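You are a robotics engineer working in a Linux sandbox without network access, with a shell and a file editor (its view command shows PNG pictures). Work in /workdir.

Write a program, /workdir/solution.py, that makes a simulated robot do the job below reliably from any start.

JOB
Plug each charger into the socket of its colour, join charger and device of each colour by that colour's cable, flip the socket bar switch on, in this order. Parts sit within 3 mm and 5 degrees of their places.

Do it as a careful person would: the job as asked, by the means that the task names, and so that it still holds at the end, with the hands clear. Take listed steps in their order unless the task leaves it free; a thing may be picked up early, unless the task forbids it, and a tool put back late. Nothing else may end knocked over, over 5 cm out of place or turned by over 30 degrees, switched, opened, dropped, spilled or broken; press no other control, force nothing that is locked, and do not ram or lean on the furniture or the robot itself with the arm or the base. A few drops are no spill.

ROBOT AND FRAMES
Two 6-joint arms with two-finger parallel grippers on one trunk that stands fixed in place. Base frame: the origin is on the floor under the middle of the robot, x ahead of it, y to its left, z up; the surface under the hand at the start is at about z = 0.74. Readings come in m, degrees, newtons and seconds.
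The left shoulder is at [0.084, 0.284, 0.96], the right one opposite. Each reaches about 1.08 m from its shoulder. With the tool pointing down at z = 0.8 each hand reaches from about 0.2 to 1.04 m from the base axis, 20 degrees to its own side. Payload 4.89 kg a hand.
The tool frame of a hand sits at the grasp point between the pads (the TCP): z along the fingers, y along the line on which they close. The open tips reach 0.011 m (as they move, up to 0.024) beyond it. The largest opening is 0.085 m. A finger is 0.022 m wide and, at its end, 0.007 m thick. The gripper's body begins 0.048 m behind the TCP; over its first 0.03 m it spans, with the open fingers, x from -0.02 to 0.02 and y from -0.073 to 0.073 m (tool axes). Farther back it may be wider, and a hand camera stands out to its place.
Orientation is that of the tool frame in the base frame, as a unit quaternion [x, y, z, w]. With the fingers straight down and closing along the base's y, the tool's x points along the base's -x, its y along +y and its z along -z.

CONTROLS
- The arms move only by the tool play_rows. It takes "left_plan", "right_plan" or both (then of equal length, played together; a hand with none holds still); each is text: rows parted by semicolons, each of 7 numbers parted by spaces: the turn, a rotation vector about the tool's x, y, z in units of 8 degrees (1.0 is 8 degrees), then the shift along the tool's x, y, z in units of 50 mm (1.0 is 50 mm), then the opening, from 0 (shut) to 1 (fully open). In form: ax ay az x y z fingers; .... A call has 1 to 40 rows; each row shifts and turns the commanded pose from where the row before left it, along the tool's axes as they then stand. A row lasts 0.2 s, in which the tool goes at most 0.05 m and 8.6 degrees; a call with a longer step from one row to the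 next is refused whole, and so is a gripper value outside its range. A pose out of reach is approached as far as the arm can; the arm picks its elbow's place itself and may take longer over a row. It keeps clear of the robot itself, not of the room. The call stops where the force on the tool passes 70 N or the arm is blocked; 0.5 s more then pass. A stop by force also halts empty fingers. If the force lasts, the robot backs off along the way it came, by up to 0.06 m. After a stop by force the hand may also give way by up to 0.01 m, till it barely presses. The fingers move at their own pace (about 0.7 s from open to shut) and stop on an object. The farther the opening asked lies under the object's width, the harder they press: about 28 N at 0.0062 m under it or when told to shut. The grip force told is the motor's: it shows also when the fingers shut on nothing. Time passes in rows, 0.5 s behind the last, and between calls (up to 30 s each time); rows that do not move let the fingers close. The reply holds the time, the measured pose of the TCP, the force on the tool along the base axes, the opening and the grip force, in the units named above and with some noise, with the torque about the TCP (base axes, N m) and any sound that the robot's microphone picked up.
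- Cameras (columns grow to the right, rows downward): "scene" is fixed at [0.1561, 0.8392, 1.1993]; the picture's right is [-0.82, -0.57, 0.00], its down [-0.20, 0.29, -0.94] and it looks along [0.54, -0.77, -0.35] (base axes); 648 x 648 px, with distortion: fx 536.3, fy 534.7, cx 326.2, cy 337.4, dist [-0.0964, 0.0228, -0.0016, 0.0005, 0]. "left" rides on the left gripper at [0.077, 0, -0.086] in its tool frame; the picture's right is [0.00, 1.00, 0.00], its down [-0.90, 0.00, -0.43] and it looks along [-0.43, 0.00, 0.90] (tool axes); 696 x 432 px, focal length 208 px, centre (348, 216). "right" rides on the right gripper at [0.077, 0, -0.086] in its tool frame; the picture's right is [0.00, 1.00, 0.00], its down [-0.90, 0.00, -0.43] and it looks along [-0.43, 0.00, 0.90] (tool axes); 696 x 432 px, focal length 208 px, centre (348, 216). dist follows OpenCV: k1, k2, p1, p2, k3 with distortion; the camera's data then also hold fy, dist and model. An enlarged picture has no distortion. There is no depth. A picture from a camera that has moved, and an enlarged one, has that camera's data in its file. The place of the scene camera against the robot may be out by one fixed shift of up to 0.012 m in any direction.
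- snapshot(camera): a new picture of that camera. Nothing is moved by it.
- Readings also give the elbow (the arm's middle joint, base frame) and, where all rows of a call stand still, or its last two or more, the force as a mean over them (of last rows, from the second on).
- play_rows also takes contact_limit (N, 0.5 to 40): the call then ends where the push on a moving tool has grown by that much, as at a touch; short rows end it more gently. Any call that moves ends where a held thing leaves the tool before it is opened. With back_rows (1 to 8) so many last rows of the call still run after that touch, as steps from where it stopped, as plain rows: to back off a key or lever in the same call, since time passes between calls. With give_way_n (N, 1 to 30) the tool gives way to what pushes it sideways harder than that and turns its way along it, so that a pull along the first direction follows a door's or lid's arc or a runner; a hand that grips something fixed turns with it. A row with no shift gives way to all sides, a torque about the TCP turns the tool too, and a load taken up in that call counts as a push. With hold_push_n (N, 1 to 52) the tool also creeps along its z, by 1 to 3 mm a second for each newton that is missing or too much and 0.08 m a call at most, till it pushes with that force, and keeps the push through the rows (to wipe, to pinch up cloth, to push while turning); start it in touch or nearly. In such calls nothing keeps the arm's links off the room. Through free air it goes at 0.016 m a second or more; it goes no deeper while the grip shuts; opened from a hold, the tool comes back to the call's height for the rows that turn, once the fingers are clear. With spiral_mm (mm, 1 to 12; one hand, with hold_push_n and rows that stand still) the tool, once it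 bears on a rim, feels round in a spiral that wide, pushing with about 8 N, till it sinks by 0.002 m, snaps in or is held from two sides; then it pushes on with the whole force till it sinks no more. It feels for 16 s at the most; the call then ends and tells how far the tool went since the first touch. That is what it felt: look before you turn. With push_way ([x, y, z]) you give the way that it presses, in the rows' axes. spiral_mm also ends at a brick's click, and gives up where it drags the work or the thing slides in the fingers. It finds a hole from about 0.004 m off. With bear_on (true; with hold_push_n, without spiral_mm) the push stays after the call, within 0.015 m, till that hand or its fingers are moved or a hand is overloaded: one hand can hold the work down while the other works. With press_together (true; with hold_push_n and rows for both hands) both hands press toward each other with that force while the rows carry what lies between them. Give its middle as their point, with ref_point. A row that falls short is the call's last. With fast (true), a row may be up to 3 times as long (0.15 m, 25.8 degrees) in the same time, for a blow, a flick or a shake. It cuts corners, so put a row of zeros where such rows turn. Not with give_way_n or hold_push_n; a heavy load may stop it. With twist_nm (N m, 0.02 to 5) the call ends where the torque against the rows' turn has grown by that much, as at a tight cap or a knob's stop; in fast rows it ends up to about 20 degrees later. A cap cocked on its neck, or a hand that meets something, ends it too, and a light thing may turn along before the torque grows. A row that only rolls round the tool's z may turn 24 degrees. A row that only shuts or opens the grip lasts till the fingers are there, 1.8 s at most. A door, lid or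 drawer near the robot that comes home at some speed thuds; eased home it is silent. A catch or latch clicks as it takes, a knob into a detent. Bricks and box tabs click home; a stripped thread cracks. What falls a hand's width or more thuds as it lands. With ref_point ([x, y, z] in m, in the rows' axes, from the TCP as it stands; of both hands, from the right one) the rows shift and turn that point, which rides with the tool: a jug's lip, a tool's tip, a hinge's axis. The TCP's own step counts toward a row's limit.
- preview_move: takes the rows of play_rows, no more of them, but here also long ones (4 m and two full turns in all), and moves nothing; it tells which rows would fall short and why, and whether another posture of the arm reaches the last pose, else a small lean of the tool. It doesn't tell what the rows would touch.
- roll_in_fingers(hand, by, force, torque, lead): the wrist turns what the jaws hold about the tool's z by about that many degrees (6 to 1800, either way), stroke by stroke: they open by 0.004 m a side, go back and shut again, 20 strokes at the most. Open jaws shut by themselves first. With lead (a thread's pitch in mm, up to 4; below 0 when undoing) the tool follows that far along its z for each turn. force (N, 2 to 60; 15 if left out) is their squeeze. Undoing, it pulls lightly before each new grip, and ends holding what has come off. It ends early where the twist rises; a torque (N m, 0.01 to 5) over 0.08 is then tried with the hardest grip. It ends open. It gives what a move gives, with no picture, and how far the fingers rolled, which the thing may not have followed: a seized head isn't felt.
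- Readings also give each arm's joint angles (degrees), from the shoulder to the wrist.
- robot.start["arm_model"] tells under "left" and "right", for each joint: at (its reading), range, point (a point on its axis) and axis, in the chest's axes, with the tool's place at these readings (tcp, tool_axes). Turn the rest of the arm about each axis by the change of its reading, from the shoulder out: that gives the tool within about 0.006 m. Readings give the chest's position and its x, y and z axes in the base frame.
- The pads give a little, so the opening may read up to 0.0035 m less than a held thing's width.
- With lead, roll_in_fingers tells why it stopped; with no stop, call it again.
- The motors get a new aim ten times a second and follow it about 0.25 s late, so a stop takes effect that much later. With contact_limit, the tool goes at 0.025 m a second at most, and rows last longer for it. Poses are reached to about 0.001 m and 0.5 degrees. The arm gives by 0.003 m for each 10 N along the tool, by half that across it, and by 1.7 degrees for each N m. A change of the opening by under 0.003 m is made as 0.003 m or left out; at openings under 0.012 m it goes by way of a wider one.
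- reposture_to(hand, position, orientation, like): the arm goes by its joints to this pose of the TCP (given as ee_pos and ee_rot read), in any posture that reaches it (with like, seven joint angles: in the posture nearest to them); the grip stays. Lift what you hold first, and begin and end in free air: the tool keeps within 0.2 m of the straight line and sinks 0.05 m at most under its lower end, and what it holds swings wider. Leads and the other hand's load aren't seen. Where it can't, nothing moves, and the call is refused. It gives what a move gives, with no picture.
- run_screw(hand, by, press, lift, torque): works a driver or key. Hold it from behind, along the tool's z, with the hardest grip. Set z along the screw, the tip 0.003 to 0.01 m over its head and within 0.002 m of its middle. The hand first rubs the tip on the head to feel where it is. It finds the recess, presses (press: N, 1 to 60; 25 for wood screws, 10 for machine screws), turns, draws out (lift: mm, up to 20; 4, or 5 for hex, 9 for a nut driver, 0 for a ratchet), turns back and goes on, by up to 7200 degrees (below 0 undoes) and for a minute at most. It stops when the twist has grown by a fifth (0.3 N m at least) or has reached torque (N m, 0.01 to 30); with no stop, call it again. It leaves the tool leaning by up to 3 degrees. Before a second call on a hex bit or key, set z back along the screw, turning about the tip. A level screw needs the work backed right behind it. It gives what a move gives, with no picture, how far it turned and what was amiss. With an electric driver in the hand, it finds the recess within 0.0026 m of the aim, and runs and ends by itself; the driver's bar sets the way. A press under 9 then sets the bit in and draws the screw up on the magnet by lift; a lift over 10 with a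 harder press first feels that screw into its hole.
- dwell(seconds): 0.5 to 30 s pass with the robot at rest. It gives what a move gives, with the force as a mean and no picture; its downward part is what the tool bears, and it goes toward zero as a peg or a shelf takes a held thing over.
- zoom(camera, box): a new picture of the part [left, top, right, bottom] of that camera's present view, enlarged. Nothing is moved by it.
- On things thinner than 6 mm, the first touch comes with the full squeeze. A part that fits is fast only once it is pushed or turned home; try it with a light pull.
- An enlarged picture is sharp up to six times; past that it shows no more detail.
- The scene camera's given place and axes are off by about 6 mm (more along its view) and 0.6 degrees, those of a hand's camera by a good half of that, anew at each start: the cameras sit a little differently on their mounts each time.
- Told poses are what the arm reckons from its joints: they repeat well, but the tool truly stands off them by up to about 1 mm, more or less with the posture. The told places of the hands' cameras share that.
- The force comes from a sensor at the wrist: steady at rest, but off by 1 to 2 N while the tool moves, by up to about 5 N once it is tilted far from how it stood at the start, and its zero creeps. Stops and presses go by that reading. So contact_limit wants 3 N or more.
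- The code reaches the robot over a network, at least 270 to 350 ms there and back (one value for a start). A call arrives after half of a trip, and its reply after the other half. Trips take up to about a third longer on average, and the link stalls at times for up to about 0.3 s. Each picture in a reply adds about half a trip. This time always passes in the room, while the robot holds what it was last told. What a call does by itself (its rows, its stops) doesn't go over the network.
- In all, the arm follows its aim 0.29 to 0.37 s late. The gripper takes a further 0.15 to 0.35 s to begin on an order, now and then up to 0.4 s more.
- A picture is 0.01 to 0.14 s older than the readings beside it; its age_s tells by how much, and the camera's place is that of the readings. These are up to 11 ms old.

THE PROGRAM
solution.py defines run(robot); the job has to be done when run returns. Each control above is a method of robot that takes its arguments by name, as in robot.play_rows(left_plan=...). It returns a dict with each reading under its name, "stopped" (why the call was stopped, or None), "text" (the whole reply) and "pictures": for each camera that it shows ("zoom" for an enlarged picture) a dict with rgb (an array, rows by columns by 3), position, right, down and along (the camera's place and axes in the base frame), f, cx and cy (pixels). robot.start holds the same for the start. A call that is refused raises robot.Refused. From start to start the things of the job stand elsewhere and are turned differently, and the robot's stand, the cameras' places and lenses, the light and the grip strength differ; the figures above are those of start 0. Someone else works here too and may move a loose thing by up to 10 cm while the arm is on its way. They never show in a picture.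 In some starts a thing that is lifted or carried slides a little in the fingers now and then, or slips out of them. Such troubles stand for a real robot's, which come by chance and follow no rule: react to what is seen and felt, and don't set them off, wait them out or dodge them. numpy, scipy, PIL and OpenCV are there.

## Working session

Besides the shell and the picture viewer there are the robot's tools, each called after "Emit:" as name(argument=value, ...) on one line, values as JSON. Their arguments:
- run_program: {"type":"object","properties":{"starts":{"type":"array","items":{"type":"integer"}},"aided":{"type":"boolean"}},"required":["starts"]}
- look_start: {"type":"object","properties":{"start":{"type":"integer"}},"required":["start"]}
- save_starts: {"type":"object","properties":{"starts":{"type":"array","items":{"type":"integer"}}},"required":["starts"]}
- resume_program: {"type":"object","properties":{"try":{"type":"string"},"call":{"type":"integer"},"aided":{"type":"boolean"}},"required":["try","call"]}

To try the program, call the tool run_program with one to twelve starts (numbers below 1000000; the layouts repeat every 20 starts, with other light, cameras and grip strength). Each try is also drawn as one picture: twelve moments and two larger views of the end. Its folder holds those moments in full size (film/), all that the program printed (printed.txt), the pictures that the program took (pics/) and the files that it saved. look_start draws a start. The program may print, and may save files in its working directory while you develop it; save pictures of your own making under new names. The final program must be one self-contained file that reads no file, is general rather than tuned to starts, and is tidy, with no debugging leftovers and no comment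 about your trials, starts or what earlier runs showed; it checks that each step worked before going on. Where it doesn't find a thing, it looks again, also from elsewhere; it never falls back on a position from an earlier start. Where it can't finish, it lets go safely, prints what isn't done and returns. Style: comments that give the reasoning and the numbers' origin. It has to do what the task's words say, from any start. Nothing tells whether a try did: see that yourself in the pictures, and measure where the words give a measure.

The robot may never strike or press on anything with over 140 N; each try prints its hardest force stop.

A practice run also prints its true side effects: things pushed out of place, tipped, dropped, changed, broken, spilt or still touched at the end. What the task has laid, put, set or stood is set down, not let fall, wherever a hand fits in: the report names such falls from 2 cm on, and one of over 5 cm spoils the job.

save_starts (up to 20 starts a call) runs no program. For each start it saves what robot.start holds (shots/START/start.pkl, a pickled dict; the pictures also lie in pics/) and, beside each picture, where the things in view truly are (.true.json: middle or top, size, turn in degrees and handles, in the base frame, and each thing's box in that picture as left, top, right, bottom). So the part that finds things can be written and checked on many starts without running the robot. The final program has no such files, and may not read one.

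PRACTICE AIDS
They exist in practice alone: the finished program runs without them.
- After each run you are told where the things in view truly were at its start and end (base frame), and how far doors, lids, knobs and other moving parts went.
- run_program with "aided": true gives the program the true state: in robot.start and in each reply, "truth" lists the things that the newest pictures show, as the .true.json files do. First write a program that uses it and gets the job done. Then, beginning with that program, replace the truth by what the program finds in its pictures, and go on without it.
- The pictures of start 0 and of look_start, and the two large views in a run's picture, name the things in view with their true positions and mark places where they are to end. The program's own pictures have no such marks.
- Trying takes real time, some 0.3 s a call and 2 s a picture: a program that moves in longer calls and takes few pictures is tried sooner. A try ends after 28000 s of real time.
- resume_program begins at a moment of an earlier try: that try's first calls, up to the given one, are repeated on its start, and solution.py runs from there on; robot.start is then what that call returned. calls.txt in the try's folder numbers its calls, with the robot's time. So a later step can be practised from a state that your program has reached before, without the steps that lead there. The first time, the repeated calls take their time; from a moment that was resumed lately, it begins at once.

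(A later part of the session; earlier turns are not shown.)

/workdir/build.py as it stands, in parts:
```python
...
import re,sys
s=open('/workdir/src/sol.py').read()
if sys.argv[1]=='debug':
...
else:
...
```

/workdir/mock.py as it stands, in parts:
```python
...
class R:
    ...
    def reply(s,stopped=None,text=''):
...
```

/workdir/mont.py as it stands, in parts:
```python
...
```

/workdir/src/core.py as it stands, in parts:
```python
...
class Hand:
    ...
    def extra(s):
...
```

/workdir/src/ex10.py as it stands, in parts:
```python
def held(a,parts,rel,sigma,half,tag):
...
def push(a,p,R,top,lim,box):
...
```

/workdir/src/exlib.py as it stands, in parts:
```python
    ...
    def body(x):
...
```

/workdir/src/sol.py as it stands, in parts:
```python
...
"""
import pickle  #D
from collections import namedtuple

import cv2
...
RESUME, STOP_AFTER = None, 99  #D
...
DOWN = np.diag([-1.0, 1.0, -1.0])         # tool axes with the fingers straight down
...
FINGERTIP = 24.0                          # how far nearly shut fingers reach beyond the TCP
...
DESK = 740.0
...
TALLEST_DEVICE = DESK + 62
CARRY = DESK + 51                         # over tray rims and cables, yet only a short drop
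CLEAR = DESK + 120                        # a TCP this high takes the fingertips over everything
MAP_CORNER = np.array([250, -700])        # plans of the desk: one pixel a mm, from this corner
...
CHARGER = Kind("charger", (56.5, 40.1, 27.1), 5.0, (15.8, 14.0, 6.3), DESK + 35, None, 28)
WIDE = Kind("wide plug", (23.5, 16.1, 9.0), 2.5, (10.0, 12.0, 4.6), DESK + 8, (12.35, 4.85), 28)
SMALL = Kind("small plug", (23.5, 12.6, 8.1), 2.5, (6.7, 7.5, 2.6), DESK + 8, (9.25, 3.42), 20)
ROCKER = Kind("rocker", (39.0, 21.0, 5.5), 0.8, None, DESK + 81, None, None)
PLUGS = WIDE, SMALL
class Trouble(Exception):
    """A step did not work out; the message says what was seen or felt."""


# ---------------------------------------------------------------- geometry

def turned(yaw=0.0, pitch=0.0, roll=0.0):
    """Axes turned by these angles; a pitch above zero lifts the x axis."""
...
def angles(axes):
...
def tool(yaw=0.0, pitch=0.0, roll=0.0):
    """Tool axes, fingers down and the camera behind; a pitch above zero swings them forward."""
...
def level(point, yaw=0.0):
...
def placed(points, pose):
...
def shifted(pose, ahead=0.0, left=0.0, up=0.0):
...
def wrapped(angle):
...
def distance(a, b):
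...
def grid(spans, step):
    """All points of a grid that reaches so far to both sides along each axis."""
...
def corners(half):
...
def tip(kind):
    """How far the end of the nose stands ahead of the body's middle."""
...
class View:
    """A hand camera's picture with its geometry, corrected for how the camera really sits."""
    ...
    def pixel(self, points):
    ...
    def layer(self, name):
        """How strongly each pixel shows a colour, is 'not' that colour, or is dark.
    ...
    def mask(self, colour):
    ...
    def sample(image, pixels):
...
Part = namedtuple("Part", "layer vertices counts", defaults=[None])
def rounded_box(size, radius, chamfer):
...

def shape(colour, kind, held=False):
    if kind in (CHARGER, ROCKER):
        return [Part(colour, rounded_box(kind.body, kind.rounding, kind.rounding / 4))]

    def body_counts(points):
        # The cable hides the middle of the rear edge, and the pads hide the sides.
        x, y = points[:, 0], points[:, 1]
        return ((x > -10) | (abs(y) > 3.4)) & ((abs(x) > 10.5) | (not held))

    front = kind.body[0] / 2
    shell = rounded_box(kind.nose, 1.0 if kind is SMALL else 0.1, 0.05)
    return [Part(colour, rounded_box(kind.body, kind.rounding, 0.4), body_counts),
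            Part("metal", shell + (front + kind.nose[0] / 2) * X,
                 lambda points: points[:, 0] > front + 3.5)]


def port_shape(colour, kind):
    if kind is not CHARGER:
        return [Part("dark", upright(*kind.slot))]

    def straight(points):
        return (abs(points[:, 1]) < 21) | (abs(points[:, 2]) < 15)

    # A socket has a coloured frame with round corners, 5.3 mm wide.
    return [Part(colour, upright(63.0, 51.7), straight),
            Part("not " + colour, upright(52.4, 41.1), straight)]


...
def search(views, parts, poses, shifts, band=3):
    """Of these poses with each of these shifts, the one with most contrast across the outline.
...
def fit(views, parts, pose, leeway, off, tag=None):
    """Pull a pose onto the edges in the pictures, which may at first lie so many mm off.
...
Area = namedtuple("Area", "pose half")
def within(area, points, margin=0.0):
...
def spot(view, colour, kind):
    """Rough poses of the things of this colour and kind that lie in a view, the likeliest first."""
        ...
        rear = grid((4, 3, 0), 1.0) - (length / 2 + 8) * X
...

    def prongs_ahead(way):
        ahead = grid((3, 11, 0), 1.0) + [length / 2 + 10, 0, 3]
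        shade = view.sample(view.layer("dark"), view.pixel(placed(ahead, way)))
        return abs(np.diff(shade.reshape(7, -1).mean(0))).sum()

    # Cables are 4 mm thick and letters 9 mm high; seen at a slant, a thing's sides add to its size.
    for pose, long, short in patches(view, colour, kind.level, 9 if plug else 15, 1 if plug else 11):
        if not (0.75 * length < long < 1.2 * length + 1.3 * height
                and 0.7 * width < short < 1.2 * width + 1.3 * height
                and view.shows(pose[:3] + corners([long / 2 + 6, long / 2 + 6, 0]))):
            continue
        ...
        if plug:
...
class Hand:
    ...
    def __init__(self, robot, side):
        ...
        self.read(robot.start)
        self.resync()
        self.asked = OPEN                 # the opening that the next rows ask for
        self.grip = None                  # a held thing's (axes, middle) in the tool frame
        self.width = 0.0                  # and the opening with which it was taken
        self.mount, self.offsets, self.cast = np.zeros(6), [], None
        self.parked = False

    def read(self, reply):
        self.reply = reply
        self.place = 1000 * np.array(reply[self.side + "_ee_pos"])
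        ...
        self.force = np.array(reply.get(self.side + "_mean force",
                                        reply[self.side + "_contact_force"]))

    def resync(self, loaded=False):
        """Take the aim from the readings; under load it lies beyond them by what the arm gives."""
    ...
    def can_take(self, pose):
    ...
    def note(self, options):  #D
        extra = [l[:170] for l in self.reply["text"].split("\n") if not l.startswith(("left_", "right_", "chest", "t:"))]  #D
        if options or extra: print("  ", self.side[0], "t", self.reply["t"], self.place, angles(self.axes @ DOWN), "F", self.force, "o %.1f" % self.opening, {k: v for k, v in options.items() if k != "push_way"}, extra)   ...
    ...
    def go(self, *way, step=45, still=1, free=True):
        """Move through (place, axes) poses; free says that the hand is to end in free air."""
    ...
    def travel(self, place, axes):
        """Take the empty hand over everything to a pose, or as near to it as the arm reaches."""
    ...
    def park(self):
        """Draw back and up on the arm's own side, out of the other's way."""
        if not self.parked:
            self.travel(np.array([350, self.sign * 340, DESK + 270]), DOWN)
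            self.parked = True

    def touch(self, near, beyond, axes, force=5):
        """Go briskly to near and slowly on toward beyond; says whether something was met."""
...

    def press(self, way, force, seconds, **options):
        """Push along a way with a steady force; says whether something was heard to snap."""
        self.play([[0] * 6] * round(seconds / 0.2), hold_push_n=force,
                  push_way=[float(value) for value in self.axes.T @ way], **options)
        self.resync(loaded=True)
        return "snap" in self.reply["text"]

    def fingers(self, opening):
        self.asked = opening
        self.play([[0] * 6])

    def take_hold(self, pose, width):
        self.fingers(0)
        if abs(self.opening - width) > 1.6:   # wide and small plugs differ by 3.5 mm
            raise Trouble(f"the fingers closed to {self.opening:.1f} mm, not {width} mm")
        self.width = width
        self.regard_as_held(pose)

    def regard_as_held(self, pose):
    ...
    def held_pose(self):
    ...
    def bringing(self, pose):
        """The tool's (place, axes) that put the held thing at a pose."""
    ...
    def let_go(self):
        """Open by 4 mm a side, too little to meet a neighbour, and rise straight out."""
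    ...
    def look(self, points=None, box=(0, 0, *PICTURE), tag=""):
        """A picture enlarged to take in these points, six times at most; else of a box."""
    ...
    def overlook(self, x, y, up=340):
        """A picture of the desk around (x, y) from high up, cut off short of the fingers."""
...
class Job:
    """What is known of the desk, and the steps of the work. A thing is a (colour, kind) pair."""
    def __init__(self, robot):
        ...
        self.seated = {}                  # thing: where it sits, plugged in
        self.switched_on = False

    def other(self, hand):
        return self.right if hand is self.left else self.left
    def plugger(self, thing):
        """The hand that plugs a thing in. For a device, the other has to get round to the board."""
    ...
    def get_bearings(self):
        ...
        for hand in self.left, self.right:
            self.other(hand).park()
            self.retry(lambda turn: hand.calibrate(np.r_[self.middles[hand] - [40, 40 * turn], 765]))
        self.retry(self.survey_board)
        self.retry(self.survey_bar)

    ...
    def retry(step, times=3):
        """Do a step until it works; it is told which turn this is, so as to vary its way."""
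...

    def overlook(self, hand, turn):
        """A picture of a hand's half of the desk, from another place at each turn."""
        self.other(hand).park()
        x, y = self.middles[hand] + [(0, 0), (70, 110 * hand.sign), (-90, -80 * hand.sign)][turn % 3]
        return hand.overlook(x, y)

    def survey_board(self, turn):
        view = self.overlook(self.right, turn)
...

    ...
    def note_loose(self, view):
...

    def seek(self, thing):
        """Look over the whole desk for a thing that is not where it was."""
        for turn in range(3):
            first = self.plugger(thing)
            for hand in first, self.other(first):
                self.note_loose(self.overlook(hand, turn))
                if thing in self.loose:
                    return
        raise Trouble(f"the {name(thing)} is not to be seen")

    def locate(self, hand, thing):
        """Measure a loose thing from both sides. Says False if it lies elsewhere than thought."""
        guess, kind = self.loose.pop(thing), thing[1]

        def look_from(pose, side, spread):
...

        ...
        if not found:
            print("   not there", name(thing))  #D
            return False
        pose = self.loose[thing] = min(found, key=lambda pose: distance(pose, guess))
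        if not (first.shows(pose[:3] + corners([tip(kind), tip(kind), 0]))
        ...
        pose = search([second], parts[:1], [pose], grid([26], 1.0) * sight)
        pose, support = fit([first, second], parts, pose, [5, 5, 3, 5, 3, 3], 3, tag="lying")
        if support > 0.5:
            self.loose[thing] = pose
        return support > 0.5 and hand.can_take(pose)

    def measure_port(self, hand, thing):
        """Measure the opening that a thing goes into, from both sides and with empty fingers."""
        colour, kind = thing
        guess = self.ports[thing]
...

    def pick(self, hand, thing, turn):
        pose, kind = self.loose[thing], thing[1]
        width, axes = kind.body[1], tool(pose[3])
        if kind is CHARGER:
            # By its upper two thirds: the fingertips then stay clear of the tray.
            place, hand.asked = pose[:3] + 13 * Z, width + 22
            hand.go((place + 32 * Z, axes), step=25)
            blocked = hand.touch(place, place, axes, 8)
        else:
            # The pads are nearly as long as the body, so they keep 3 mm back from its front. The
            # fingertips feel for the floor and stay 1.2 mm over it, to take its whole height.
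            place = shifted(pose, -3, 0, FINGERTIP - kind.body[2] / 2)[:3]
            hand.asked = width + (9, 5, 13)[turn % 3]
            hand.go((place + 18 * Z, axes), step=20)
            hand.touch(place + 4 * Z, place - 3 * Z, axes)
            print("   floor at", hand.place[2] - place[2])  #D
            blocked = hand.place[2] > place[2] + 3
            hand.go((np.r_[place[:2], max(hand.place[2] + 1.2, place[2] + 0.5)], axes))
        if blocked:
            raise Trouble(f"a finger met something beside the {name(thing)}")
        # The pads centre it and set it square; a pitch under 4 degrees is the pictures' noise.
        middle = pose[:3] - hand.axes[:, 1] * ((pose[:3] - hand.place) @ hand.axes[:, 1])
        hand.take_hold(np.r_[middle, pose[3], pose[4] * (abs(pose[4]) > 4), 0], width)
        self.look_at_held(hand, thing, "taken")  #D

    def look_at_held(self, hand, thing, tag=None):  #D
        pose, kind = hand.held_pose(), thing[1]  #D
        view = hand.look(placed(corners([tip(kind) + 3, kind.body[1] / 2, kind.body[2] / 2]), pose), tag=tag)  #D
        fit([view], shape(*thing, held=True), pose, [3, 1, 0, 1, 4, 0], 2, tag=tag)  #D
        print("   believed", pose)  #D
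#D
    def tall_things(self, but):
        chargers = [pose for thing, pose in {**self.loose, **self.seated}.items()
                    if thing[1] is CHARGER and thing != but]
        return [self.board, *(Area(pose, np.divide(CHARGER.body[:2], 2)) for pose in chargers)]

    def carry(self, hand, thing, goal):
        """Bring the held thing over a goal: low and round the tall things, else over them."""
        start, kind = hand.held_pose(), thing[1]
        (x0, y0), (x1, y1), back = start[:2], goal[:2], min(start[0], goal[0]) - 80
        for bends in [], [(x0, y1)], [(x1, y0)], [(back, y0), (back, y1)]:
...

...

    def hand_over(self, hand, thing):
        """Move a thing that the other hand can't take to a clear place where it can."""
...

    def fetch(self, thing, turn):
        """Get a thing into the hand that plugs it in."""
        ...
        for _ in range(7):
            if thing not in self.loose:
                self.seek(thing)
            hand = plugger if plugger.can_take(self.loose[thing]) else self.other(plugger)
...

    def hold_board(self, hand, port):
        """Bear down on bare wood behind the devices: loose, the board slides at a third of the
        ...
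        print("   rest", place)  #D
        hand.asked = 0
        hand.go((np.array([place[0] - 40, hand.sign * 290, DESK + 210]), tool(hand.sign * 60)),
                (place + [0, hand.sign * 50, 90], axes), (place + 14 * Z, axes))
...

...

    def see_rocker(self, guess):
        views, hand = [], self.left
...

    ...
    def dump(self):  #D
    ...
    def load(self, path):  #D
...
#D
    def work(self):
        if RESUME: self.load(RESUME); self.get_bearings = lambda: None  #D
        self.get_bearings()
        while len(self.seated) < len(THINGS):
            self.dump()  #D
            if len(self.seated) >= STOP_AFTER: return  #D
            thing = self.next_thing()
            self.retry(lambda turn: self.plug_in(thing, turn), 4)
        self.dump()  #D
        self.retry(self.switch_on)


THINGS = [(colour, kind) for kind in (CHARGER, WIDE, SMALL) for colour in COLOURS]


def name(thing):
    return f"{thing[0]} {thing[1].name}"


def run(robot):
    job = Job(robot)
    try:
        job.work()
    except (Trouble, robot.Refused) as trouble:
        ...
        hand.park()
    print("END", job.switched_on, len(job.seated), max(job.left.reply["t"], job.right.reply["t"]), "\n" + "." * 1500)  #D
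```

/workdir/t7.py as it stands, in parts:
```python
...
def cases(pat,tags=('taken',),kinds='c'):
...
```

View /workdir/v/a.png

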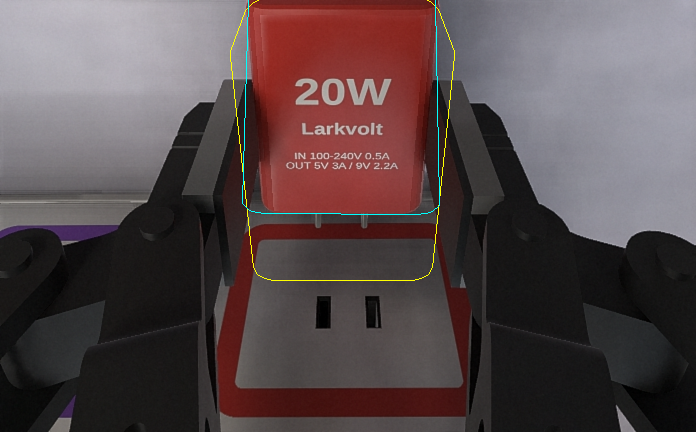

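```bash
cd /workdir && grep -h 'the force on the tool changed' runs/015_start12/printed.txt | tail -2 | cut -c1-420; cat > t9.py <<'E'
from t7 import *
from scipy import ndimage
def old(view,way):
    ahead = S.grid((3, 11, 0), 1.0) + [56.5 / 2 + 10, 0, 3]
    shade = view.sample(view.layer("dark"), view.pixel(S.placed(ahead, way)))
    return abs(np.diff(shade.reshape(7, -1).mean(0))).sum()
def new(view,way):
    best=0
    for up in (-3,0,3,6):
        ahead = S.grid((2, 14, 0), 0.5) + [56.5 / 2 + 12, 0, up]
        shade = view.sample(view.layer("dark"), view.pixel(S.placed(ahead, way))).reshape(9,-1).mean(0)
        a,b,c=shade[:-10],shade[5:-5],shade[10:]
        line=np.maximum(np.minimum(a-b,c-b),np.minimum(b-a,b-c))
        best=max(best,np.minimum(line[:-25],line[25:]).max())
    return best
res=[]
for d in sorted(glob.glob('runs/01[45]_*')):
    L=pickle.load(open(d+'/log.pkl','rb'))
    for n,e in enumerate(L):
        if e['tag'] not in ('survey','around','lying') or e['side']!='left': continue
        v=S.View(e['pic'],e['offset'],e['mount'],e['cast'])
        for col in S.COLOURS:
            for p in S.spot(v,col,S.CHARGER):
                if abs(p[3])>90: p[3]=S.wrapped(p[3]+180)
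                if p[1]<100: continue
                q=p+[0,0,0,180,0,0]
                res.append((d[5:],n,e['tag'],col[0],np.rint(p[:4]),old(v,p),old(v,q),new(v,p),new(v,q)))
print(len(res))
for r in res:
    if r[5]<1.3*r[6] or r[7]<2*r[8] or r[7]<2: print(*r[:5],'%.1f %.1f | %.1f %.1f'%r[5:])
E
time python3 t9.py
```

```text
   r t 897.5 [ 704.2 -261.4  775.8] [-20.7   0.   -0.1] F [ 0.3 -0.8  0.7] o 26.1 {'contact_limit': 5} ["right joints allow a turn about the tool's z of: [150.0, -190.0]", "stopped in row 5 (right hand): the force on the tool changed by as much as was asked; the commanded pose now lies on the row's line, as far along as the tool got"]
   r t 920.1 [ 704.1 -261.4  776.1] [-20.7  -0.    0.1] F [-0.3 -0.7  0.8] o 22.1 {'contact_limit': 5} ["right joints allow a turn about the tool's z of: [150.0, -190.0]", "stopped in row 5 (right hand): the force on the tool changed by as much as was asked; the commanded pose now lies on the row's line, as far along as the tool got"]Traceback (most recent call last):
  File "/workdir/t9.py", line 21, in <module>
    v=S.View(e['pic'],e['offset'],e['mount'],e['cast'])
                                             ~^^^^^^^^
KeyError: 'cast'

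real	0m0.453s
user	0m0.598s
sys	0m0.044s
```

```bash
cd /workdir && sed -i "s/e\['cast'\])$/e.get('cast',S.colour_cast(L[0]['pic']['rgb'])))/" t9.py && time python3 t9.py
```

```text
153
015_start0 42 survey r [788. 416. 775.   2.] 8.7 18.0 | 0.5 0.0
015_start0 42 survey g [788. 263. 775.   0.] 12.8 11.0 | 0.9 0.0
015_start0 44 survey r [795. 413. 777.   1.] 2.6 14.3 | 0.1 0.0
015_start0 44 survey g [788. 260. 773.  -1.] 7.7 8.7 | 0.4 0.0
015_start0 48 survey r [799. 415. 776.   1.] 9.9 7.7 | 0.1 0.5
015_start0 48 survey g [789. 263. 774.   0.] 10.3 6.8 | 0.6 0.0
015_start0 50 survey r [789. 414. 775.   1.] 7.3 9.9 | 0.4 0.0
015_start0 50 survey g [788. 260. 774.  -1.] 3.1 6.5 | 0.2 0.0
015_start0 54 survey r [789. 416. 775.   2.] 9.4 16.4 | 0.1 0.0
015_start0 54 survey g [789. 263. 774.  -0.] 11.4 8.8 | 0.7 0.4
015_start0 56 survey r [788. 414. 775.   1.] 8.0 9.4 | 0.6 0.0
015_start0 56 survey g [789. 260. 773.  -1.] 7.6 7.6 | 0.9 0.2
015_start0 60 survey r [789. 416. 775.   2.] 7.2 18.8 | 0.5 0.0
015_start0 60 survey g [789. 263. 775.   0.] 9.8 7.9 | 0.8 0.0
015_start0 62 survey r [795. 414. 776.   1.] 5.5 17.3 | 0.4 0.4
015_start0 62 survey g [788. 260. 773.  -1.] 6.2 8.5 | 0.5 0.2
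015_start4 43 lying r [692. 360. 765. -10.] 9.1 33.4 | 1.8 3.9
015_start4 45 lying r [695. 364. 756.  -5.] 32.3 32.4 | 7.9 3.3
015_start5 33 around r [895. 325. 778.   1.] 19.4 47.9 | 0.8 4.4
real	0m32.393s
user	0m34.442s
sys	0m0.900s
```

```bash
cd /workdir && cp src/sol.py src/sol_015.py && cat > tmp/ed1.py <<'E'
import re
p='/workdir/src/sol.py'; s=open(p).read()
def rep(a,b,n=1):
    global s
    assert s.count(a)==n,(s.count(a),a)
    s=s.replace(a,b)
def between(a,b,new):
    global s
    i=s.index(a); j=s.index(b,i); s=s[:i]+new+s[j:]

rep('''import pickle  #D
from collections import namedtuple
''','''import glob, pickle  #D
from collections import Counter, namedtuple
''')
rep('''CARRY = DESK + 51                         # over tray rims and cables, yet only a short drop
''','''CARRY = DESK + 46                         # a carried thing's underside: over trays and cables,
                                          # yet a short drop should it slip
''')
between('def shape(colour','def port_shape','''def shape(colour, kind, held=False):
    if kind in (CHARGER, ROCKER):
        # The pads mirror the colour, which blurs the sides wherever they are seen against them.
        return [Part(colour, rounded_box(kind.body, kind.rounding, kind.rounding / 4),
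                     lambda points: (points[:, 0] < -14) | (points[:, 0] > 26.5) | (not held))]

    def body_counts(points):
        # The cable hides the middle of the rear edge, and the pads hide the sides.
        x, y = points[:, 0], points[:, 1]
        return ((x > -10) | (abs(y) > 3.4)) & ((abs(x) > 10.5) | (not held))

    front = kind.body[0] / 2
    shell = rounded_box(kind.nose, 1.0 if kind is SMALL else 0.1, 0.05)
    return [Part(colour, rounded_box(kind.body, kind.rounding, 0.4), body_counts),
            Part("metal", shell + (front + kind.nose[0] / 2) * X,
                 lambda points: points[:, 0] > front + 3.5)]


''')
between('    def prongs_ahead','    # Cables are 4 mm','''    def prongs_ahead(way):
        # Two thin lines 12.5 mm apart, light or dark. In doubt they are taken to face the bar.
        ahead = grid((2, 14, 0), 0.5) + np.c_[[length / 2 + 12] * 4, [0] * 4, [-3, 0, 3, 6]][:, None]
        shade = view.sample(view.layer("dark"), view.pixel(placed(ahead, way))).reshape(4, 9, -1).mean(1)
        left, right = shade[:, :-10] - shade[:, 5:-5], shade[:, 10:] - shade[:, 5:-5]
        line = np.maximum(np.minimum(left, right), np.minimum(-left, -right))
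        return np.minimum(line[:, :-25], line[:, 25:]).max() + 1.5 * np.cos(np.radians(way[3]))

''')
rep('''        self.mount, self.offsets, self.cast = np.zeros(6), [], None
        self.parked = False
''','''        self.snapped = False              # whether it has been heard to snap home
        self.mount, self.offsets, self.cast = np.zeros(6), [], None
        self.parked, self.way_back = False, []
''')
rep('''                                        reply[self.side + "_contact_force"]))
''','''                                        reply[self.side + "_contact_force"]))
        self.torque = np.array(reply[self.side + "_ft_torque"])
''')
rep('''            self.parked = False
            self.note(options)  #D
''','''            self.parked = False
            self.snapped |= "snap" in self.reply["text"]
            self.note(options)  #D
''')
rep('''            self.resync()
            raise Trouble("it slipped out of the fingers")''','''            self.resync()
            raise Slipped("it slipped out of the fingers")''')
rep('''    """A step did not work out; the message says what was seen or felt."""
''','''    """A step did not work out; the message says what was seen or felt."""


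class Slipped(Trouble):
    """The fingers have lost what they held."""
''')
rep('''if not l.startswith(("left_", "right_", "chest", "t:"))]  #D''','''if not l.startswith(("left_", "right_", "chest", "t:", "left joints", "right joints"))]  #D
        o = "left" if self.side == "right" else "right"  #D
        if "hold_push_n" in options and abs(self.reply[o + "_contact_force"][2]) > 6: extra.append("holder %s %s" % (np.array(self.reply[o + "_contact_force"]), 1000 * np.array(self.reply[o + "_ee_pos"])))  #D''')
rep('''        if not self.parked:
            self.travel(np.array([350, self.sign * 340, DESK + 270]), DOWN)
''','''        if self.way_back:
            way, self.way_back = self.way_back, []
            self.go(*way)
        if not self.parked:
            self.travel(np.array([350, self.sign * 340, DESK + 270]), DOWN)
''')
between('    def press(self','    def fingers','''    def press(self, way, force, seconds, **options):
        """Push along a way with a steady force, which builds up by some 25 N a second."""
        self.play([[0] * 6] * round(seconds / 0.2), hold_push_n=force,
                  push_way=[float(value) for value in self.axes.T @ way], **options)
        self.resync(loaded=True)

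    def bearing_side(self):
        """Which fingertip stands on something, by the torque of a press: +1 for the left one."""
        unloaded = self.torque
        self.press(-Z, 10, 1.0)
        print("   torque", 1000 * unloaded, 1000 * self.torque)  #D
        return np.sign(np.cross(Z, self.torque - unloaded) @ self.axes[:, 1])

''')
rep('''        self.width = width
        self.regard''','''        self.width, self.snapped = width, False
        self.regard''')

rep('''        self.switched_on = False

    def other''','''        self.failures = Counter()         # thing: how many goes at it have failed
        self.switched_on = False

    def other''')
between('    def overlook(self, hand, turn):','    def survey_board','''    def overlook(self, hand, turn):
        """A picture of a hand's half of the desk, from another place at each turn."""
        self.other(hand).park()
        ahead, outward = [(0, 0), (-130, -90), (70, 110), (-130, 170)][turn % 4]
        return hand.overlook(*self.middles[hand] + [ahead, hand.sign * outward])

''')
between('    def seek(self','    def locate','''    def seek(self, thing):
        """Look for a thing that is not where it was: round there first, then all over the desk."""
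        last = self.loose.pop(thing, None)
        hand = self.left if last is None or last[1] > -60 else self.right
        if last is not None:
            self.other(hand).park()
            self.note_loose(hand.overlook(last[0] - 30, last[1], up=270))
        for turn in range(8):
            if thing not in self.loose:
                self.note_loose(self.overlook((hand, self.other(hand))[turn % 2], turn // 2))
        if thing not in self.loose:
            raise Trouble(f"the {name(thing)} is not to be seen")

''')
rep('guess, kind = self.loose.pop(thing), thing[1]','guess, kind = self.loose[thing], thing[1]')
rep('''            print("   not there", name(thing))  #D
''','''            print("   not there", name(thing))  #D
            self.seek(thing)
''')
rep('''        pose, support = fit([first, second], parts, pose, [5, 5, 3, 5, 3, 3], 3, tag="lying")
        if support > 0.5:''','''        pose, support = fit([first, second], parts, pose, [5, 5, 3, 5, 3, 3], 3, tag="lying")
        if support < 0.7:                 # it may lie aslant
            slants = [pose + [0, 0, 0, 0, *slant] for slant in grid((24, 24), 12.0)]
            slanted = search([first, second], parts, slants, grid((4, 4, 4), 1.0))
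            pose, support = max((pose, support),
                                fit([first, second], parts, slanted, [5, 5, 3, 5, 8, 8], 2, tag="slanted"),
                                key=lambda pair: pair[1])
        if support > 0.5:''')

between('    def pick(self','    def tall_things','''    def pick(self, hand, thing, turn):
        pose, kind = self.loose[thing], thing[1]
        width, axes = kind.body[1], tool(pose[3])
        if kind is CHARGER:
            # By its upper two thirds: the fingertips then stay clear of the tray.
            place, hand.asked = pose[:3] + 13 * Z, width + (22, 12)[turn % 2]
            hand.go((place + 32 * Z, axes), step=25)
            blocked = hand.touch(place, place, axes, 8)
        else:
            # The pads are nearly as long as the body, so they keep 3 mm back from its front. The
            # fingertips feel for the floor and stay 1.2 mm over it, to take its whole height.
            place = shifted(pose, -3, 0, FINGERTIP - kind.body[2] / 2)[:3]
            hand.asked = width + (9, 5, 13)[turn % 3]
            hand.go((place + 18 * Z, axes), step=20)
            hand.touch(place + 4 * Z, place - 3 * Z, axes)
            print("   floor at", hand.place[2] - place[2])  #D
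            for _ in range(2):
                if 3 < hand.place[2] - place[2] < kind.body[2] - 0.5:
                    place = self.shove_aside(hand, place, axes, width)
            blocked = hand.place[2] > place[2] + 4.5
            hand.go((np.r_[place[:2], max(hand.place[2] + 1.2, place[2] + 0.5)], axes))
        if blocked:
            raise Trouble(f"a finger met something beside the {name(thing)}")
        # The pads centre it and set it square; a pitch under 4 degrees is the pictures' noise.
        middle = pose[:3] - hand.axes[:, 1] * ((pose[:3] - hand.place) @ hand.axes[:, 1])
        hand.take_hold(np.r_[middle, pose[3], pose[4] * (abs(pose[4]) > 4), 0], width)

    @staticmethod
    def shove_aside(hand, place, axes, width):
        """A fingertip stands on a rim or a cable. Just above that, the fingers close loosely round
        the plug, shove it away by more than a finger's thickness, and feel for the floor again."""
        above = (hand.place[2] + 0.6 - place[2]) * Z
        aside = place - 11 * hand.bearing_side() * axes[:, 1]
        hand.asked = width + 4
        hand.go((place + above, axes), still=4)
        hand.go((aside + above, axes), step=3)
        hand.touch(aside + above, aside - 3 * Z, axes)
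        print("   floor at", hand.place[2] - place[2], "aside", aside - place)  #D
        return aside

    @staticmethod
    def see_held(hand, thing, *also):
        """Measure how a thing sits in the fingers, where it may have slid. Returns the picture,
        which also shows the points given."""
        pose, kind = hand.held_pose(), thing[1]
        parts, play = shape(*thing, held=True), 0.6 * kind.body[2]
        frame = placed(corners(np.divide(kind.body, 2) + [play, 0, 0]), pose)
        view = hand.look(np.vstack([frame, frame - play * Z, *also]), tag="held")
        print("   believed", pose)  #D

        def best_fit(pitches, sinking):
            poses = [pose + [0, 0, 0, 0, pitch, 0] for pitch in pitches]
            slides = grid((play + 1, 0, sinking), play / 12) @ turned(pose[3]).T
            return fit([view], parts, search([view], parts, poses, slides),
                       [3, 1, 3 * (sinking > 0), 1, 4 * (len(poses) > 1), 0], 1.2, tag="held%d" % len(poses))

        # One picture tells the height, and a charger's pitch, less well than they are known from
        # the grasp. So they are kept unless the outline then fits clearly worse.
        pose_kept = best_fit([0] if kind is CHARGER else range(-12, 13, 4), 0)
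        pose_slid = best_fit(range(-30, 31, 5), play) if pose_kept[1] < 0.75 else pose_kept
        pose, support = pose_slid if pose_slid[1] > pose_kept[1] + 0.12 else pose_kept
        print("   held", pose - hand.held_pose(), "%.2f" % support)  #D
        if support < 0.45:
            raise Trouble(f"the {name(thing)} does not sit in the fingers as it should")
        hand.regard_as_held(pose)
        return view

''')
between('    def carry(self','    def hand_over','''    def carry(self, hand, thing, goal, spare=0):
        """Bring the held thing over a goal: low and round the tall things, else over them."""
        start, kind = hand.held_pose(), thing[1]
        (x0, y0), (x1, y1), back = start[:2], goal[:2], min(start[0], goal[0]) - 80
        for bends in [], [(x0, y1)], [(x1, y0)], [(back, y0), (back, y1)]:
            path, underside = np.array([(x0, y0), *bends, (x1, y1)]), CARRY
            passed = np.linspace(path[:-1], path[1:], 60).reshape(-1, 2)
            if not any(within(area, passed, tip(kind) + 2).any() for area in self.tall_things(thing)):
                break
        else:
            path, underside = path[[0, -1]], TALLEST_DEVICE + 8
        height = max(underside + spare + kind.body[2] / 2, start[2])
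        print("   carry", path.ravel(), height)  #D
        way = [np.r_[x0, y0, height, start[3:]], *(level([*p, height], goal[3]) for p in path[1:])]
        hand.go(*map(hand.bringing, way), step=24)

    def lay_down(self, hand, thing, goal, doubt=0):
        """Set the held thing down at a goal, feeling for the surface, and let go. doubt is how
        much lower than thought it may hang."""
        self.carry(hand, thing, goal, doubt)
        place, axes = hand.bringing(goal)
        hand.touch(place + (4 + doubt) * Z, place - 25 * Z, axes)
        self.loose[thing] = hand.held_pose()
        hand.let_go()

''')
between('            if thing not in self.loose:\n                self.seek(thing)','            self.other(hand).park()\n            goal','''            if thing not in self.loose or not (plugger.can_take(self.loose[thing])
                                               or self.other(plugger).can_take(self.loose[thing])):
                self.seek(thing)
            hand = plugger if plugger.can_take(self.loose[thing]) else self.other(plugger)
            if not hand.can_take(self.loose[thing]):
                raise Trouble(f"the {name(thing)} lies out of reach")
''')
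between('        hand.asked = 0\n        hand.go((np.array([place[0] - 40','    def see_rocker','''        way = [(np.array([min(place[0] - 40, 820), hand.sign * 290, DESK + 210]), tool(hand.sign * 60)),
               (place + [0, hand.sign * 50, 90], axes), (place + 14 * Z, axes)]
        hand.asked, hand.way_back = 0, way[::-1]
        hand.go(*way)
        if not hand.touch(place + 5 * Z, place - 7 * Z, axes) or hand.place[2] > place[2] + 6:
            raise Trouble("the fingers did not come to rest on the board")
        hand.press(-Z, 48, 2.6, bear_on=True)
        if hand.force[2] < 25:
            raise Trouble("the fingers do not bear on the board")

    def take_aim(self, hand, thing):
        """See the held thing and its opening in one picture, which cancels the camera's errors.

        Returns the line of sight, along which one picture tells least."""
        port, opening = self.ports[thing], port_shape(*thing)
        if thing[1] is CHARGER:           # it hides most of its socket
            view = self.see_held(hand, thing)
        else:
            view = self.see_held(hand, thing, placed(opening[0].vertices + 4 * X, port))
            port = search([view], opening, [port], grid((3, 3, 0), 0.4))
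            port, support = fit([view], opening, port, [2, 2, 0, 0, 0, 0], 0.8, tag="slot")
            if support < 0.4:
                raise Trouble(f"the opening for the {name(thing)} is not where it was")
            self.ports[thing] = port
        return placed(tip(thing[1]) * X, hand.held_pose()) - view.eye

    def insert(self, hand, thing):
        kind = thing[1]
        way, home = turned(self.ports[thing][3])[:, 0], kind.nose[0]

        def before(gap):
            return hand.bringing(shifted(self.ports[thing], -tip(kind) - gap))

        def depth():
            return (placed(tip(kind) * X, hand.held_pose()) - self.ports[thing][:3]) @ way

        def tell(what):  #D
            print("   tip", what, placed(tip(kind) * X, hand.held_pose()) - self.ports[thing][:3], "%.0f" % (hand.force @ -way), hand.snapped, hand.held_pose()[3:])  #D
#D
        for turn in range(4):
            sight = self.take_aim(hand, thing)
            hand.go(before(2.5), step=5)
            place, axes = before(-4)
            hand.touch(before(2.5)[0], place, axes, 4)
            met = depth()
            tell("t")  #D
            # Met well short of the face, it has slid down in the fingers: aim anew at once.
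            if met > -1.5 or turn == 3:
                hand.press(way, 9, 1.0)
                tell("l")  #D
                if depth() < 3:           # it stands on the rim
                    hand.press(way, 9, 0.4, spiral_mm=2 + turn % 2 * 2)
                    tell("s")  #D
                # Deeper than home with no snap, it is sliding in the fingers or shoving the board.
                for force in kind.push, 1.3 * kind.push:
                    if 2 < depth() < (home - 1 if hand.snapped else home + 2.5):
                        hand.press(way, force, 2.2)
                        tell("p")  #D
                hand.go((hand.place, hand.axes), free=False)
                if hand.snapped and depth() > home - 2.5:
                    return
            # Where it met the face tells how far along the line of sight it really is.
            if met < 2:
                pose = hand.held_pose()
                pose[:3] -= np.clip(met, -5, 2) * sight / (sight @ way)
                hand.regard_as_held(pose)
            hand.go((hand.place - way * (max(depth(), 0) + 3), hand.axes), before(9), step=5)
        raise Trouble(f"the {name(thing)} does not go in")

    def plug_in(self, thing):
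        (colour, kind), turn = thing, self.failures[thing]
        hand, holder = self.plugger(thing), self.other(self.plugger(thing))
        print("=====", name(thing), turn, hand.side, "t", max(hand.reply["t"], holder.reply["t"]))  #D
        if kind is SMALL and turn > 0:    # the board may have moved
            self.survey_board(0 if turn % 2 else turn // 2)
        holder.park()
        if kind in PLUGS:
            self.ports[thing] = self.measure_port(hand, thing)
        self.fetch(thing, turn)
        # It comes in straight from far enough to clear the neighbours in their sockets.
        port = self.ports[thing]
        self.carry(hand, thing, shifted(port, -tip(kind) - (65 if kind is CHARGER else 35)))
        self.see_held(hand, thing)
        hand.go(hand.bringing(shifted(port, -tip(kind) - 25, 0, 8)),
                hand.bringing(shifted(port, -tip(kind) - 9)), step=12)
        if kind is SMALL:
            self.hold_board(holder, port)
        self.insert(hand, thing)
        self.seated[thing] = hand.held_pose()
        del self.loose[thing]
        if kind is CHARGER:
            self.ports[colour, WIDE] = shifted(self.ports[thing], -CHARGER.body[0])
        hand.let_go()
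        holder.park()

    def recover(self, thing, trouble):
        """After a failed go: lift both hands clear, and put back what one still holds."""
        for hand in sorted((self.left, self.right), key=lambda hand: not hand.way_back):
            try:
                if hand.way_back:
                    hand.park()
                elif hand.grip:
                    goal = level(self.loose[thing], self.loose[thing][3])
                    self.lay_down(hand, thing, goal, doubt=thing[1].body[2])
            except Trouble as further:
                trouble = further
            if not hand.parked and (hand.grip or hand.place[2] < CLEAR - 30):
                if isinstance(trouble, Slipped) and thing in self.loose:
                    self.loose[thing] = level([*hand.place[:2], thing[1].level], angles(hand.axes @ DOWN)[0])
                hand.let_go()

    def next_thing(self):
        """Chargers first, the nearest to the bar leading. Then the plugs, sparing at first those
        whose cable would come to lie over another cable's plug, and a cable's small end before its
        wide. What has failed twice waits for the others, which may be in its way."""
        def rank(thing):
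            (colour, kind), pose = thing, self.loose.get(thing, np.zeros(2))
            if kind is CHARGER:
                return 0, self.failures[thing] // 2, -pose[0]
            if thing not in self.ports:
                return (2,)
            lane = Area(shifted(self.ports[thing], -100), (100, 60))
            covers = any(within(lane, lying) for other, lying in self.loose.items() if other[0] != colour)
            return (1, self.failures[thing] // 2, covers,
                    kind is WIDE and (colour, SMALL) not in self.seated, kind is WIDE,
                    distance(pose, self.ports[thing]))

        return min((thing for thing in THINGS if thing not in self.seated), key=rank)

    def inspect(self):
        """See from above that each part is still in its place; those that are not are done anew."""
        for hand, kinds in (self.right, [SMALL]), (self.left, [CHARGER, WIDE]):
            self.other(hand).park()
            things = [thing for thing in self.seated if thing[1] in kinds]
            x, y = np.mean([self.seated[thing][:2] for thing in things], 0)
            view = hand.overlook(x - 40, y, up=240)
            for colour, kind in things:
                # Its top is looked for up to 9 mm off, as the board creeps a little with each push.
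                top = grid((0.35 * kind.body[0], 0.3 * kind.body[1], 0), 1.5) + kind.body[2] / 2 * Z
                places = placed(top, self.seated[colour, kind]) + grid((9, 9, 0), 1.5)[:, None]
                shown = view.sample(view.mask(colour), view.pixel(places)).mean(1).max()
                print("   inspect", colour, kind.name, "%.2f" % shown)  #D
                if shown < 0.6:
                    del self.seated[colour, kind]
                    self.failures[colour, kind] += 1

''')
between('    def work(self):','THINGS = [','''    def work(self):
        t = self.left.reply["t"]  #D
        if t > 0: self.load(RESUME or sorted(glob.glob("/workdir/runs/*/state_%.1f.pkl" % t))[-1]); self.get_bearings = lambda: None  #D
        self.get_bearings()
        while len(self.seated) < len(THINGS):
            self.dump()  #D
            if len(self.seated) >= STOP_AFTER: return  #D
            thing = self.next_thing()
            try:
                self.plug_in(thing)
            except Trouble as trouble:
                print("   trouble:", trouble)  #D
                self.recover(thing, trouble)
                self.failures[thing] += 1
                if self.failures[thing] >= 7:
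                    raise
            if len(self.seated) == len(THINGS):
                self.inspect()
        self.dump()  #D
        self.retry(self.switch_on)


''')
rep('''max(job.left.reply["t"], job.right.reply["t"]), "\\n" + "." * 1500)''','''max(job.left.reply["t"], job.right.reply["t"]), dict((name(k), v) for k, v in job.failures.items()), "\\n" + "." * 1500)''')
open(p,'w').write(s)
E
python3 tmp/ed1.py && python3 build.py debug && cat mock.py
```

```text
import sys,os,pickle,numpy as np
sys.path.insert(0,'/workdir/src'); import sol; from sol import *
st=pickle.load(open('/workdir/shots/0/start.pkl','rb')); os.chdir('/workdir/tmp')
sh=np.array([float(sys.argv[1]),float(sys.argv[2]),0,0,0,0]); P=lambda x,y,z,yaw=0:np.array([x,y,z,yaw,0,0.])+sh
W={('red',CHARGER):P(667,340,775,-10),('green',CHARGER):P(653,261,775,-10),('yellow',CHARGER):P(574,357,775,-10),('purple',CHARGER):P(560,279,775,-10),
('green',WIDE):P(530,144,748,90),('green',SMALL):P(570,144,748,90),('red',WIDE):P(614,144,748,90),('red',SMALL):P(654,144,748,90),
('purple',WIDE):P(530,-226,748,90),('purple',SMALL):P(570,-226,748,90),('yellow',WIDE):P(614,-226,748,90),('yellow',SMALL):P(654,-226,748,90),('red',ROCKER):P(838,298,820)}
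class R:
    class Refused(Exception): pass
    start=st; t=0; calls=0; pressed=False
    def __init__(s):
        s.h={k:dict(p=np.array(st[k+'_ee_pos'])*1000,R=Rotation.from_quat(st[k+'_ee_rot']).as_matrix(),o=85,held=None) for k in('left','right')}
    def reply(s,stopped=None,text=''):
        s.calls+=1; s.t+=.8; r=dict(t=round(s.t,1),stopped=stopped,text=text)
        for k,h in s.h.items(): r.update({k+'_ee_pos':h['p']/1000,k+'_ee_rot':Rotation.from_matrix(h['R']).as_quat(),k+'_opening':h['o']/1000,k+'_contact_force':[0,0,0]})
        return r
    def play_rows(s,**kw):
        side='left' if 'left_plan' in kw else 'right'; h=s.h[side]; rows=np.array([[float(v) for v in r.split()] for r in kw[side+'_plan'].split(';')]); assert len(rows)<=40
        stop=None;text=''
        if 'contact_limit' in kw and (rows[:,:6]!=0).any() and not (h['o']>50): rows=rows[:-3]; stop='touch'
        for r in rows:
            assert np.linalg.norm(r[:3])*8<=8.6 and np.linalg.norm(r[3:6])<=1 and 0<=r[6]<=1,r
            h['p']=h['p']+h['R']@r[3:6]*50; h['R']=h['R']@Rotation.from_rotvec(r[:3]*8,degrees=True).as_matrix(); s.t+=.2
            if h['held']: k,a,b=h['held']; W[k]=np.r_[h['p']+h['R']@b,angles(h['R']@a)]
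            if r[6]>0: h['held']=None; h['o']=r[6]*85
            elif not h['held']:
                h['o']=0
                for k,p in W.items():
                    if k[1] is not ROCKER and np.linalg.norm(p[:3]-h['p'])<25: h['held']=(k,h['R'].T@turned(*p[3:]),h['R'].T@(p[:3]-h['p'])); h['o']=k[1].body[1]
        if 'hold_push_n' in kw and h['held'] and 'spiral_mm' not in kw: h['p']=h['p']+h['R']@np.array(kw['push_way'])*(h['held'][0][1].nose[0]-.4); text='heard: snap'
        if stop and np.linalg.norm(h['p']-W['red',ROCKER][:3])<50: s.pressed=True
        return s.reply(stop,text)
    def zoom(s,camera,box):
        h=s.h[camera]; A=h['R']@CAMERA_AXES; assert 0<=box[0]<box[2]<=696 and 0<=box[1]<box[3]<=432,box; s.t+=.5
        return dict(pictures=dict(zoom=dict(rgb=np.full((4,4,3),100,np.uint8),position=(h['p']+h['R']@CAMERA)/1000,right=A[:,0],down=A[:,1],along=A[:,2],f=208,cx=348,cy=216)))
r=R()
sol.middle_of_things=lambda v,side:(np.array([700,200]) if side>0 else np.array([685,-130]))+sh[:2]
sol.solve_mount=lambda *a:np.zeros(6)
sol.find_board=lambda v:Area(P(778,-86,768),np.array([92.5,196]))
sol.find_device=lambda v,b,c:P(701,dict(red=57,purple=-38,green=-133,yellow=-228)[c],778)
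sol.find_rests=lambda v,b:np.r_[grid((9,35),1)+[843,-32],grid((33,33),1)+[818,-228]]+sh[:2]
sol.find_sockets=lambda v:{c:P(814,y,779) for c,y in dict(yellow=185,green=261,purple=337,red=413).items()}
sol.find_clearings=lambda v:grid((30,200),2)+[430,-150]+sh[:2]
sol.spot=lambda v,c,k:[level(W[c,k],W[c,k][3])]
sol.search=lambda v,parts,poses,shifts,band=3:poses[len(poses)//2]
sol.fit=lambda v,parts,pose,l,o,tag=None:(pose+([0,0,0,0,-6 if r.pressed else 6,0] if tag=='rocker' else np.zeros(6)),1)
View.shows=lambda s,p:True
Hand.note=lambda s,o:None
run(r); print(r.calls)
```

```bash
cd /workdir && cat > tmp/edlib.py <<'E'
p='/workdir/src/sol.py'; s=open(p).read()
def rep(a,b,n=1):
    global s
    assert s.count(a)==n,(s.count(a),a)
    s=s.replace(a,b)
def between(a,b,new):
    global s
    assert s.count(a)==1,(s.count(a),a)
    i=s.index(a); j=s.index(b,i); s=s[:i]+new+s[j:]
def save(): open(p,'w').write(s)
E
cat > tmp/ed2.py <<'E'
from edlib import *
rep('''

class Slipped(Trouble):
    """The fingers have lost what they held."""
''','')
rep('raise Slipped(','raise Trouble(')
between('    def recover(','    def next_thing','''    def recover(self, thing):
        """After a failed go: leave the board, put back what is still held, lift the hands clear."""
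        for hand in self.left, self.right:
            if hand.way_back:
                hand.park()
        for hand in self.left, self.right:
            if hand.grip:
                goal = level(self.loose[thing], self.loose[thing][3])
                with suppress(Trouble):
                    self.lay_down(hand, thing, goal, doubt=thing[1].body[2])
            if hand.grip or hand.place[2] < CLEAR - 30:
                hand.let_go()

''')
rep('self.recover(thing, trouble)','self.recover(thing)')
rep('''from collections import Counter, namedtuple
''','''from collections import Counter, namedtuple
from contextlib import suppress
''')
rep('self.survey_board(0 if turn % 2 else turn // 2)','self.retry(self.survey_board)')
rep('[(0, 0), (-130, -90), (70, 110), (-130, 170)]','[(0, 0), (70, 110), (-130, -90), (-130, 170)]')
rep('place[2] + 4.5','place[2] + 3.5')
rep('''        if support < 0.45:
            raise Trouble(f"the {name(thing)} does not sit in the fingers as it should")
        hand.regard_as_held(pose)
''','''        if support > 0.45:
            hand.regard_as_held(pose)
        # To make up for more than 18 degrees, the gripper would lean into the bar or the devices.
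        if support <= 0.45 or abs(angles(DOWN @ hand.grip[0])[1]) > 18:
            raise Trouble(f"the {name(thing)} does not sit in the fingers as it should")
''')
save()
E
cd tmp && python3 ed2.py && cd .. && python3 build.py debug && sed -i "s/k+'_contact_force':\[0,0,0\]/k+'_contact_force':[0,0,40*(s.bear==k)],k+'_ft_torque':[0,0,0]/; s/pressed=False/pressed=False; bear=None/; s/        stop=None;text=''/        stop=None;text=''; s.bear=side if 'bear_on' in kw else None/" mock.py && sed -i "s/^View.shows=.*/View.shows=lambda s,p:True; View.mask=lambda s,c:np.ones((4,4))/; s/and 'spiral_mm' not in kw: h/and 'spiral_mm' not in kw and kw['hold_push_n']<10: h/" mock.py && python3 mock.py 0 0 | grep -v '^   ' | cut -c1-150
cat > t10.py <<'E'
from t7 import *
import time,io,contextlib
S.draw=lambda *a:None
class H:
    def __init__(s,v,b): s.v,s.b=v,b; s.grip=(S.DOWN,0)
    def held_pose(s): return s.b
    def look(s,*a,**k): return s.v
    def regard_as_held(s,p): s.b=p
rng=np.random.default_rng(0)
for tags,kinds in (('taken',),'c'),(('held',),'ws'):
  for slide in ((0,0,0),(0,3,0),(0,6,0),(3,5,-10),(0,15,0),(-6,12,15)):
    if kinds!='c' and slide[1]>6: continue
    E=[];t0=time.time()
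    for k,(d,n,col,kind,v,b) in enumerate(cases('015_*',tags,kinds)):
        if abs(b[4])>3 or (k%2 and slide[1]): continue
        w=S.shifted(b,slide[0],0,slide[1]); w[4]+=slide[2]; h=H(v,w); o=io.StringIO()
        try:
            with contextlib.redirect_stdout(o): S.Job.see_held(h,(col,kind))
        except S.Trouble: print('trouble',d,n); continue
        E.append(np.r_[(S.placed(S.tip(kind)*S.X,h.b)-S.placed(S.tip(kind)*S.X,b))@S.turned(b[3]),h.b[4]-b[4],float(o.getvalue().split()[-1])*10])
    print(kinds,slide,len(E),'med',np.median(E,0),'min',np.min(E,0),'max',np.max(E,0),'%.1fs'%((time.time()-t0)/len(E)))
E
python3 t10.py
```

```text
middles [700. 200.] [ 685. -130.]
board Area(pose=array([778., -86., 768.,   0.,   0.,   0.]), half=array([ 92.5, 196. ])) [701.  57. 778.   0.   0.   0.] [ 701. -228.  778.    0.    0
loose rc[667 340 775 -10] yc[574 357 775 -10] gc[653 261 775 -10] pc[560 279 775 -10] rw[614 144 748  90] yw[ 614 -226  748   90] gw[530 144 748  90] 
loose rc[667 340 775 -10] yc[574 357 775 -10] gc[653 261 775 -10] pc[560 279 775 -10] rw[614 144 748  90] yw[ 614 -226  748   90] gw[530 144 748  90] 
===== red charger 0 left t 64.1
===== green charger 0 left t 87.8
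===== yellow charger 0 left t 111.0
===== purple charger 0 left t 136.4
===== red small plug 0 left t 160.4
===== purple small plug 0 right t 210.8
===== green small plug 0 right t 265.0
===== green wide plug 0 left t 314.8
===== red wide plug 0 left t 350.6
===== purple wide plug 0 left t 382.2
===== yellow small plug 0 right t 416.6
===== yellow wide plug 0 left t 470.6
END True 12 538.8 {} 
......................................................................................................................................................
243
c (0, 0, 0) 26 med [-0.2  0.1  0.   0.   7.5] min [-1.4 -1.1 -2.  -1.2  4.5] max [0.2 1.2 0.  0.  9.9] 0.1s
trouble 015_start10 32
trouble 015_start4 27
c (0, 3, 0) 10 med [-0.1  0.1 -0.5 -0.2  9.4] min [-1.7 -0.4 -2.3 -1.6  4.5] max [0.3 0.9 3.  0.  9.9] 0.2s
trouble 015_start12 31
trouble 015_start12 49
trouble 015_start4 27
trouble 015_start4 40
c (0, 6, 0) 8 med [-2.6  0.   6.   0.   4.6] min [-3.3 -0.4 -0.3  0.   4.5] max [0.  1.  6.  6.3 9.6] 0.3s
trouble 015_start10 40
trouble 015_start5 43
c (3, 5, -10) 10 med [-0.1  0.2 -2.  -4.5  6.2] min [ -4.   -1.4  -9.9 -10.    5.4] max [ 5.3  1.4 -0.3  7.5  9.9] 0.3s
trouble 015_start0 27
trouble 015_start10 32
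trouble 015_start12 31
trouble 015_start12 40
trouble 015_start17 32
trouble 015_start4 27
c (0, 15, 0) 6 med [-0.3  0.5 -0.8 -1.3  9.3] min [-11.5  -0.8  -2.4 -20.4   4.8] max [ 0.3  0.9 -0.3 -0.2  9.9] 0.4s
trouble 015_start0 27
trouble 015_start10 32
trouble 015_start10 40
trouble 015_start12 31
trouble 015_start12 40
trouble 015_start12 49
trouble 015_start17 32
trouble 015_start17 42
trouble 015_start4 27
trouble 015_start4 40
trouble 015_start5 43
trouble 015_start5 55
numpy/_core/fromnumeric.py:3860: RuntimeWarning: Mean of empty slice.
  return _methods._mean(a, axis=axis, dtype=dtype,
numpy/_core/_methods.py:144: RuntimeWarning: invalid value encountered in scalar divide
  ret = ret.dtype.type(ret / rcount)
Traceback (most recent call last):
  File "/workdir/t10.py", line 21, in <module>
    print(kinds,slide,len(E),'med',np.median(E,0),'min',np.min(E,0),'max',np.max(E,0),'%.1fs'%((time.time()-t0)/len(E)))
                                                        ~~~~~~^^^^^
ValueError: zero-size array to reduction operation minimum which has no identity
```

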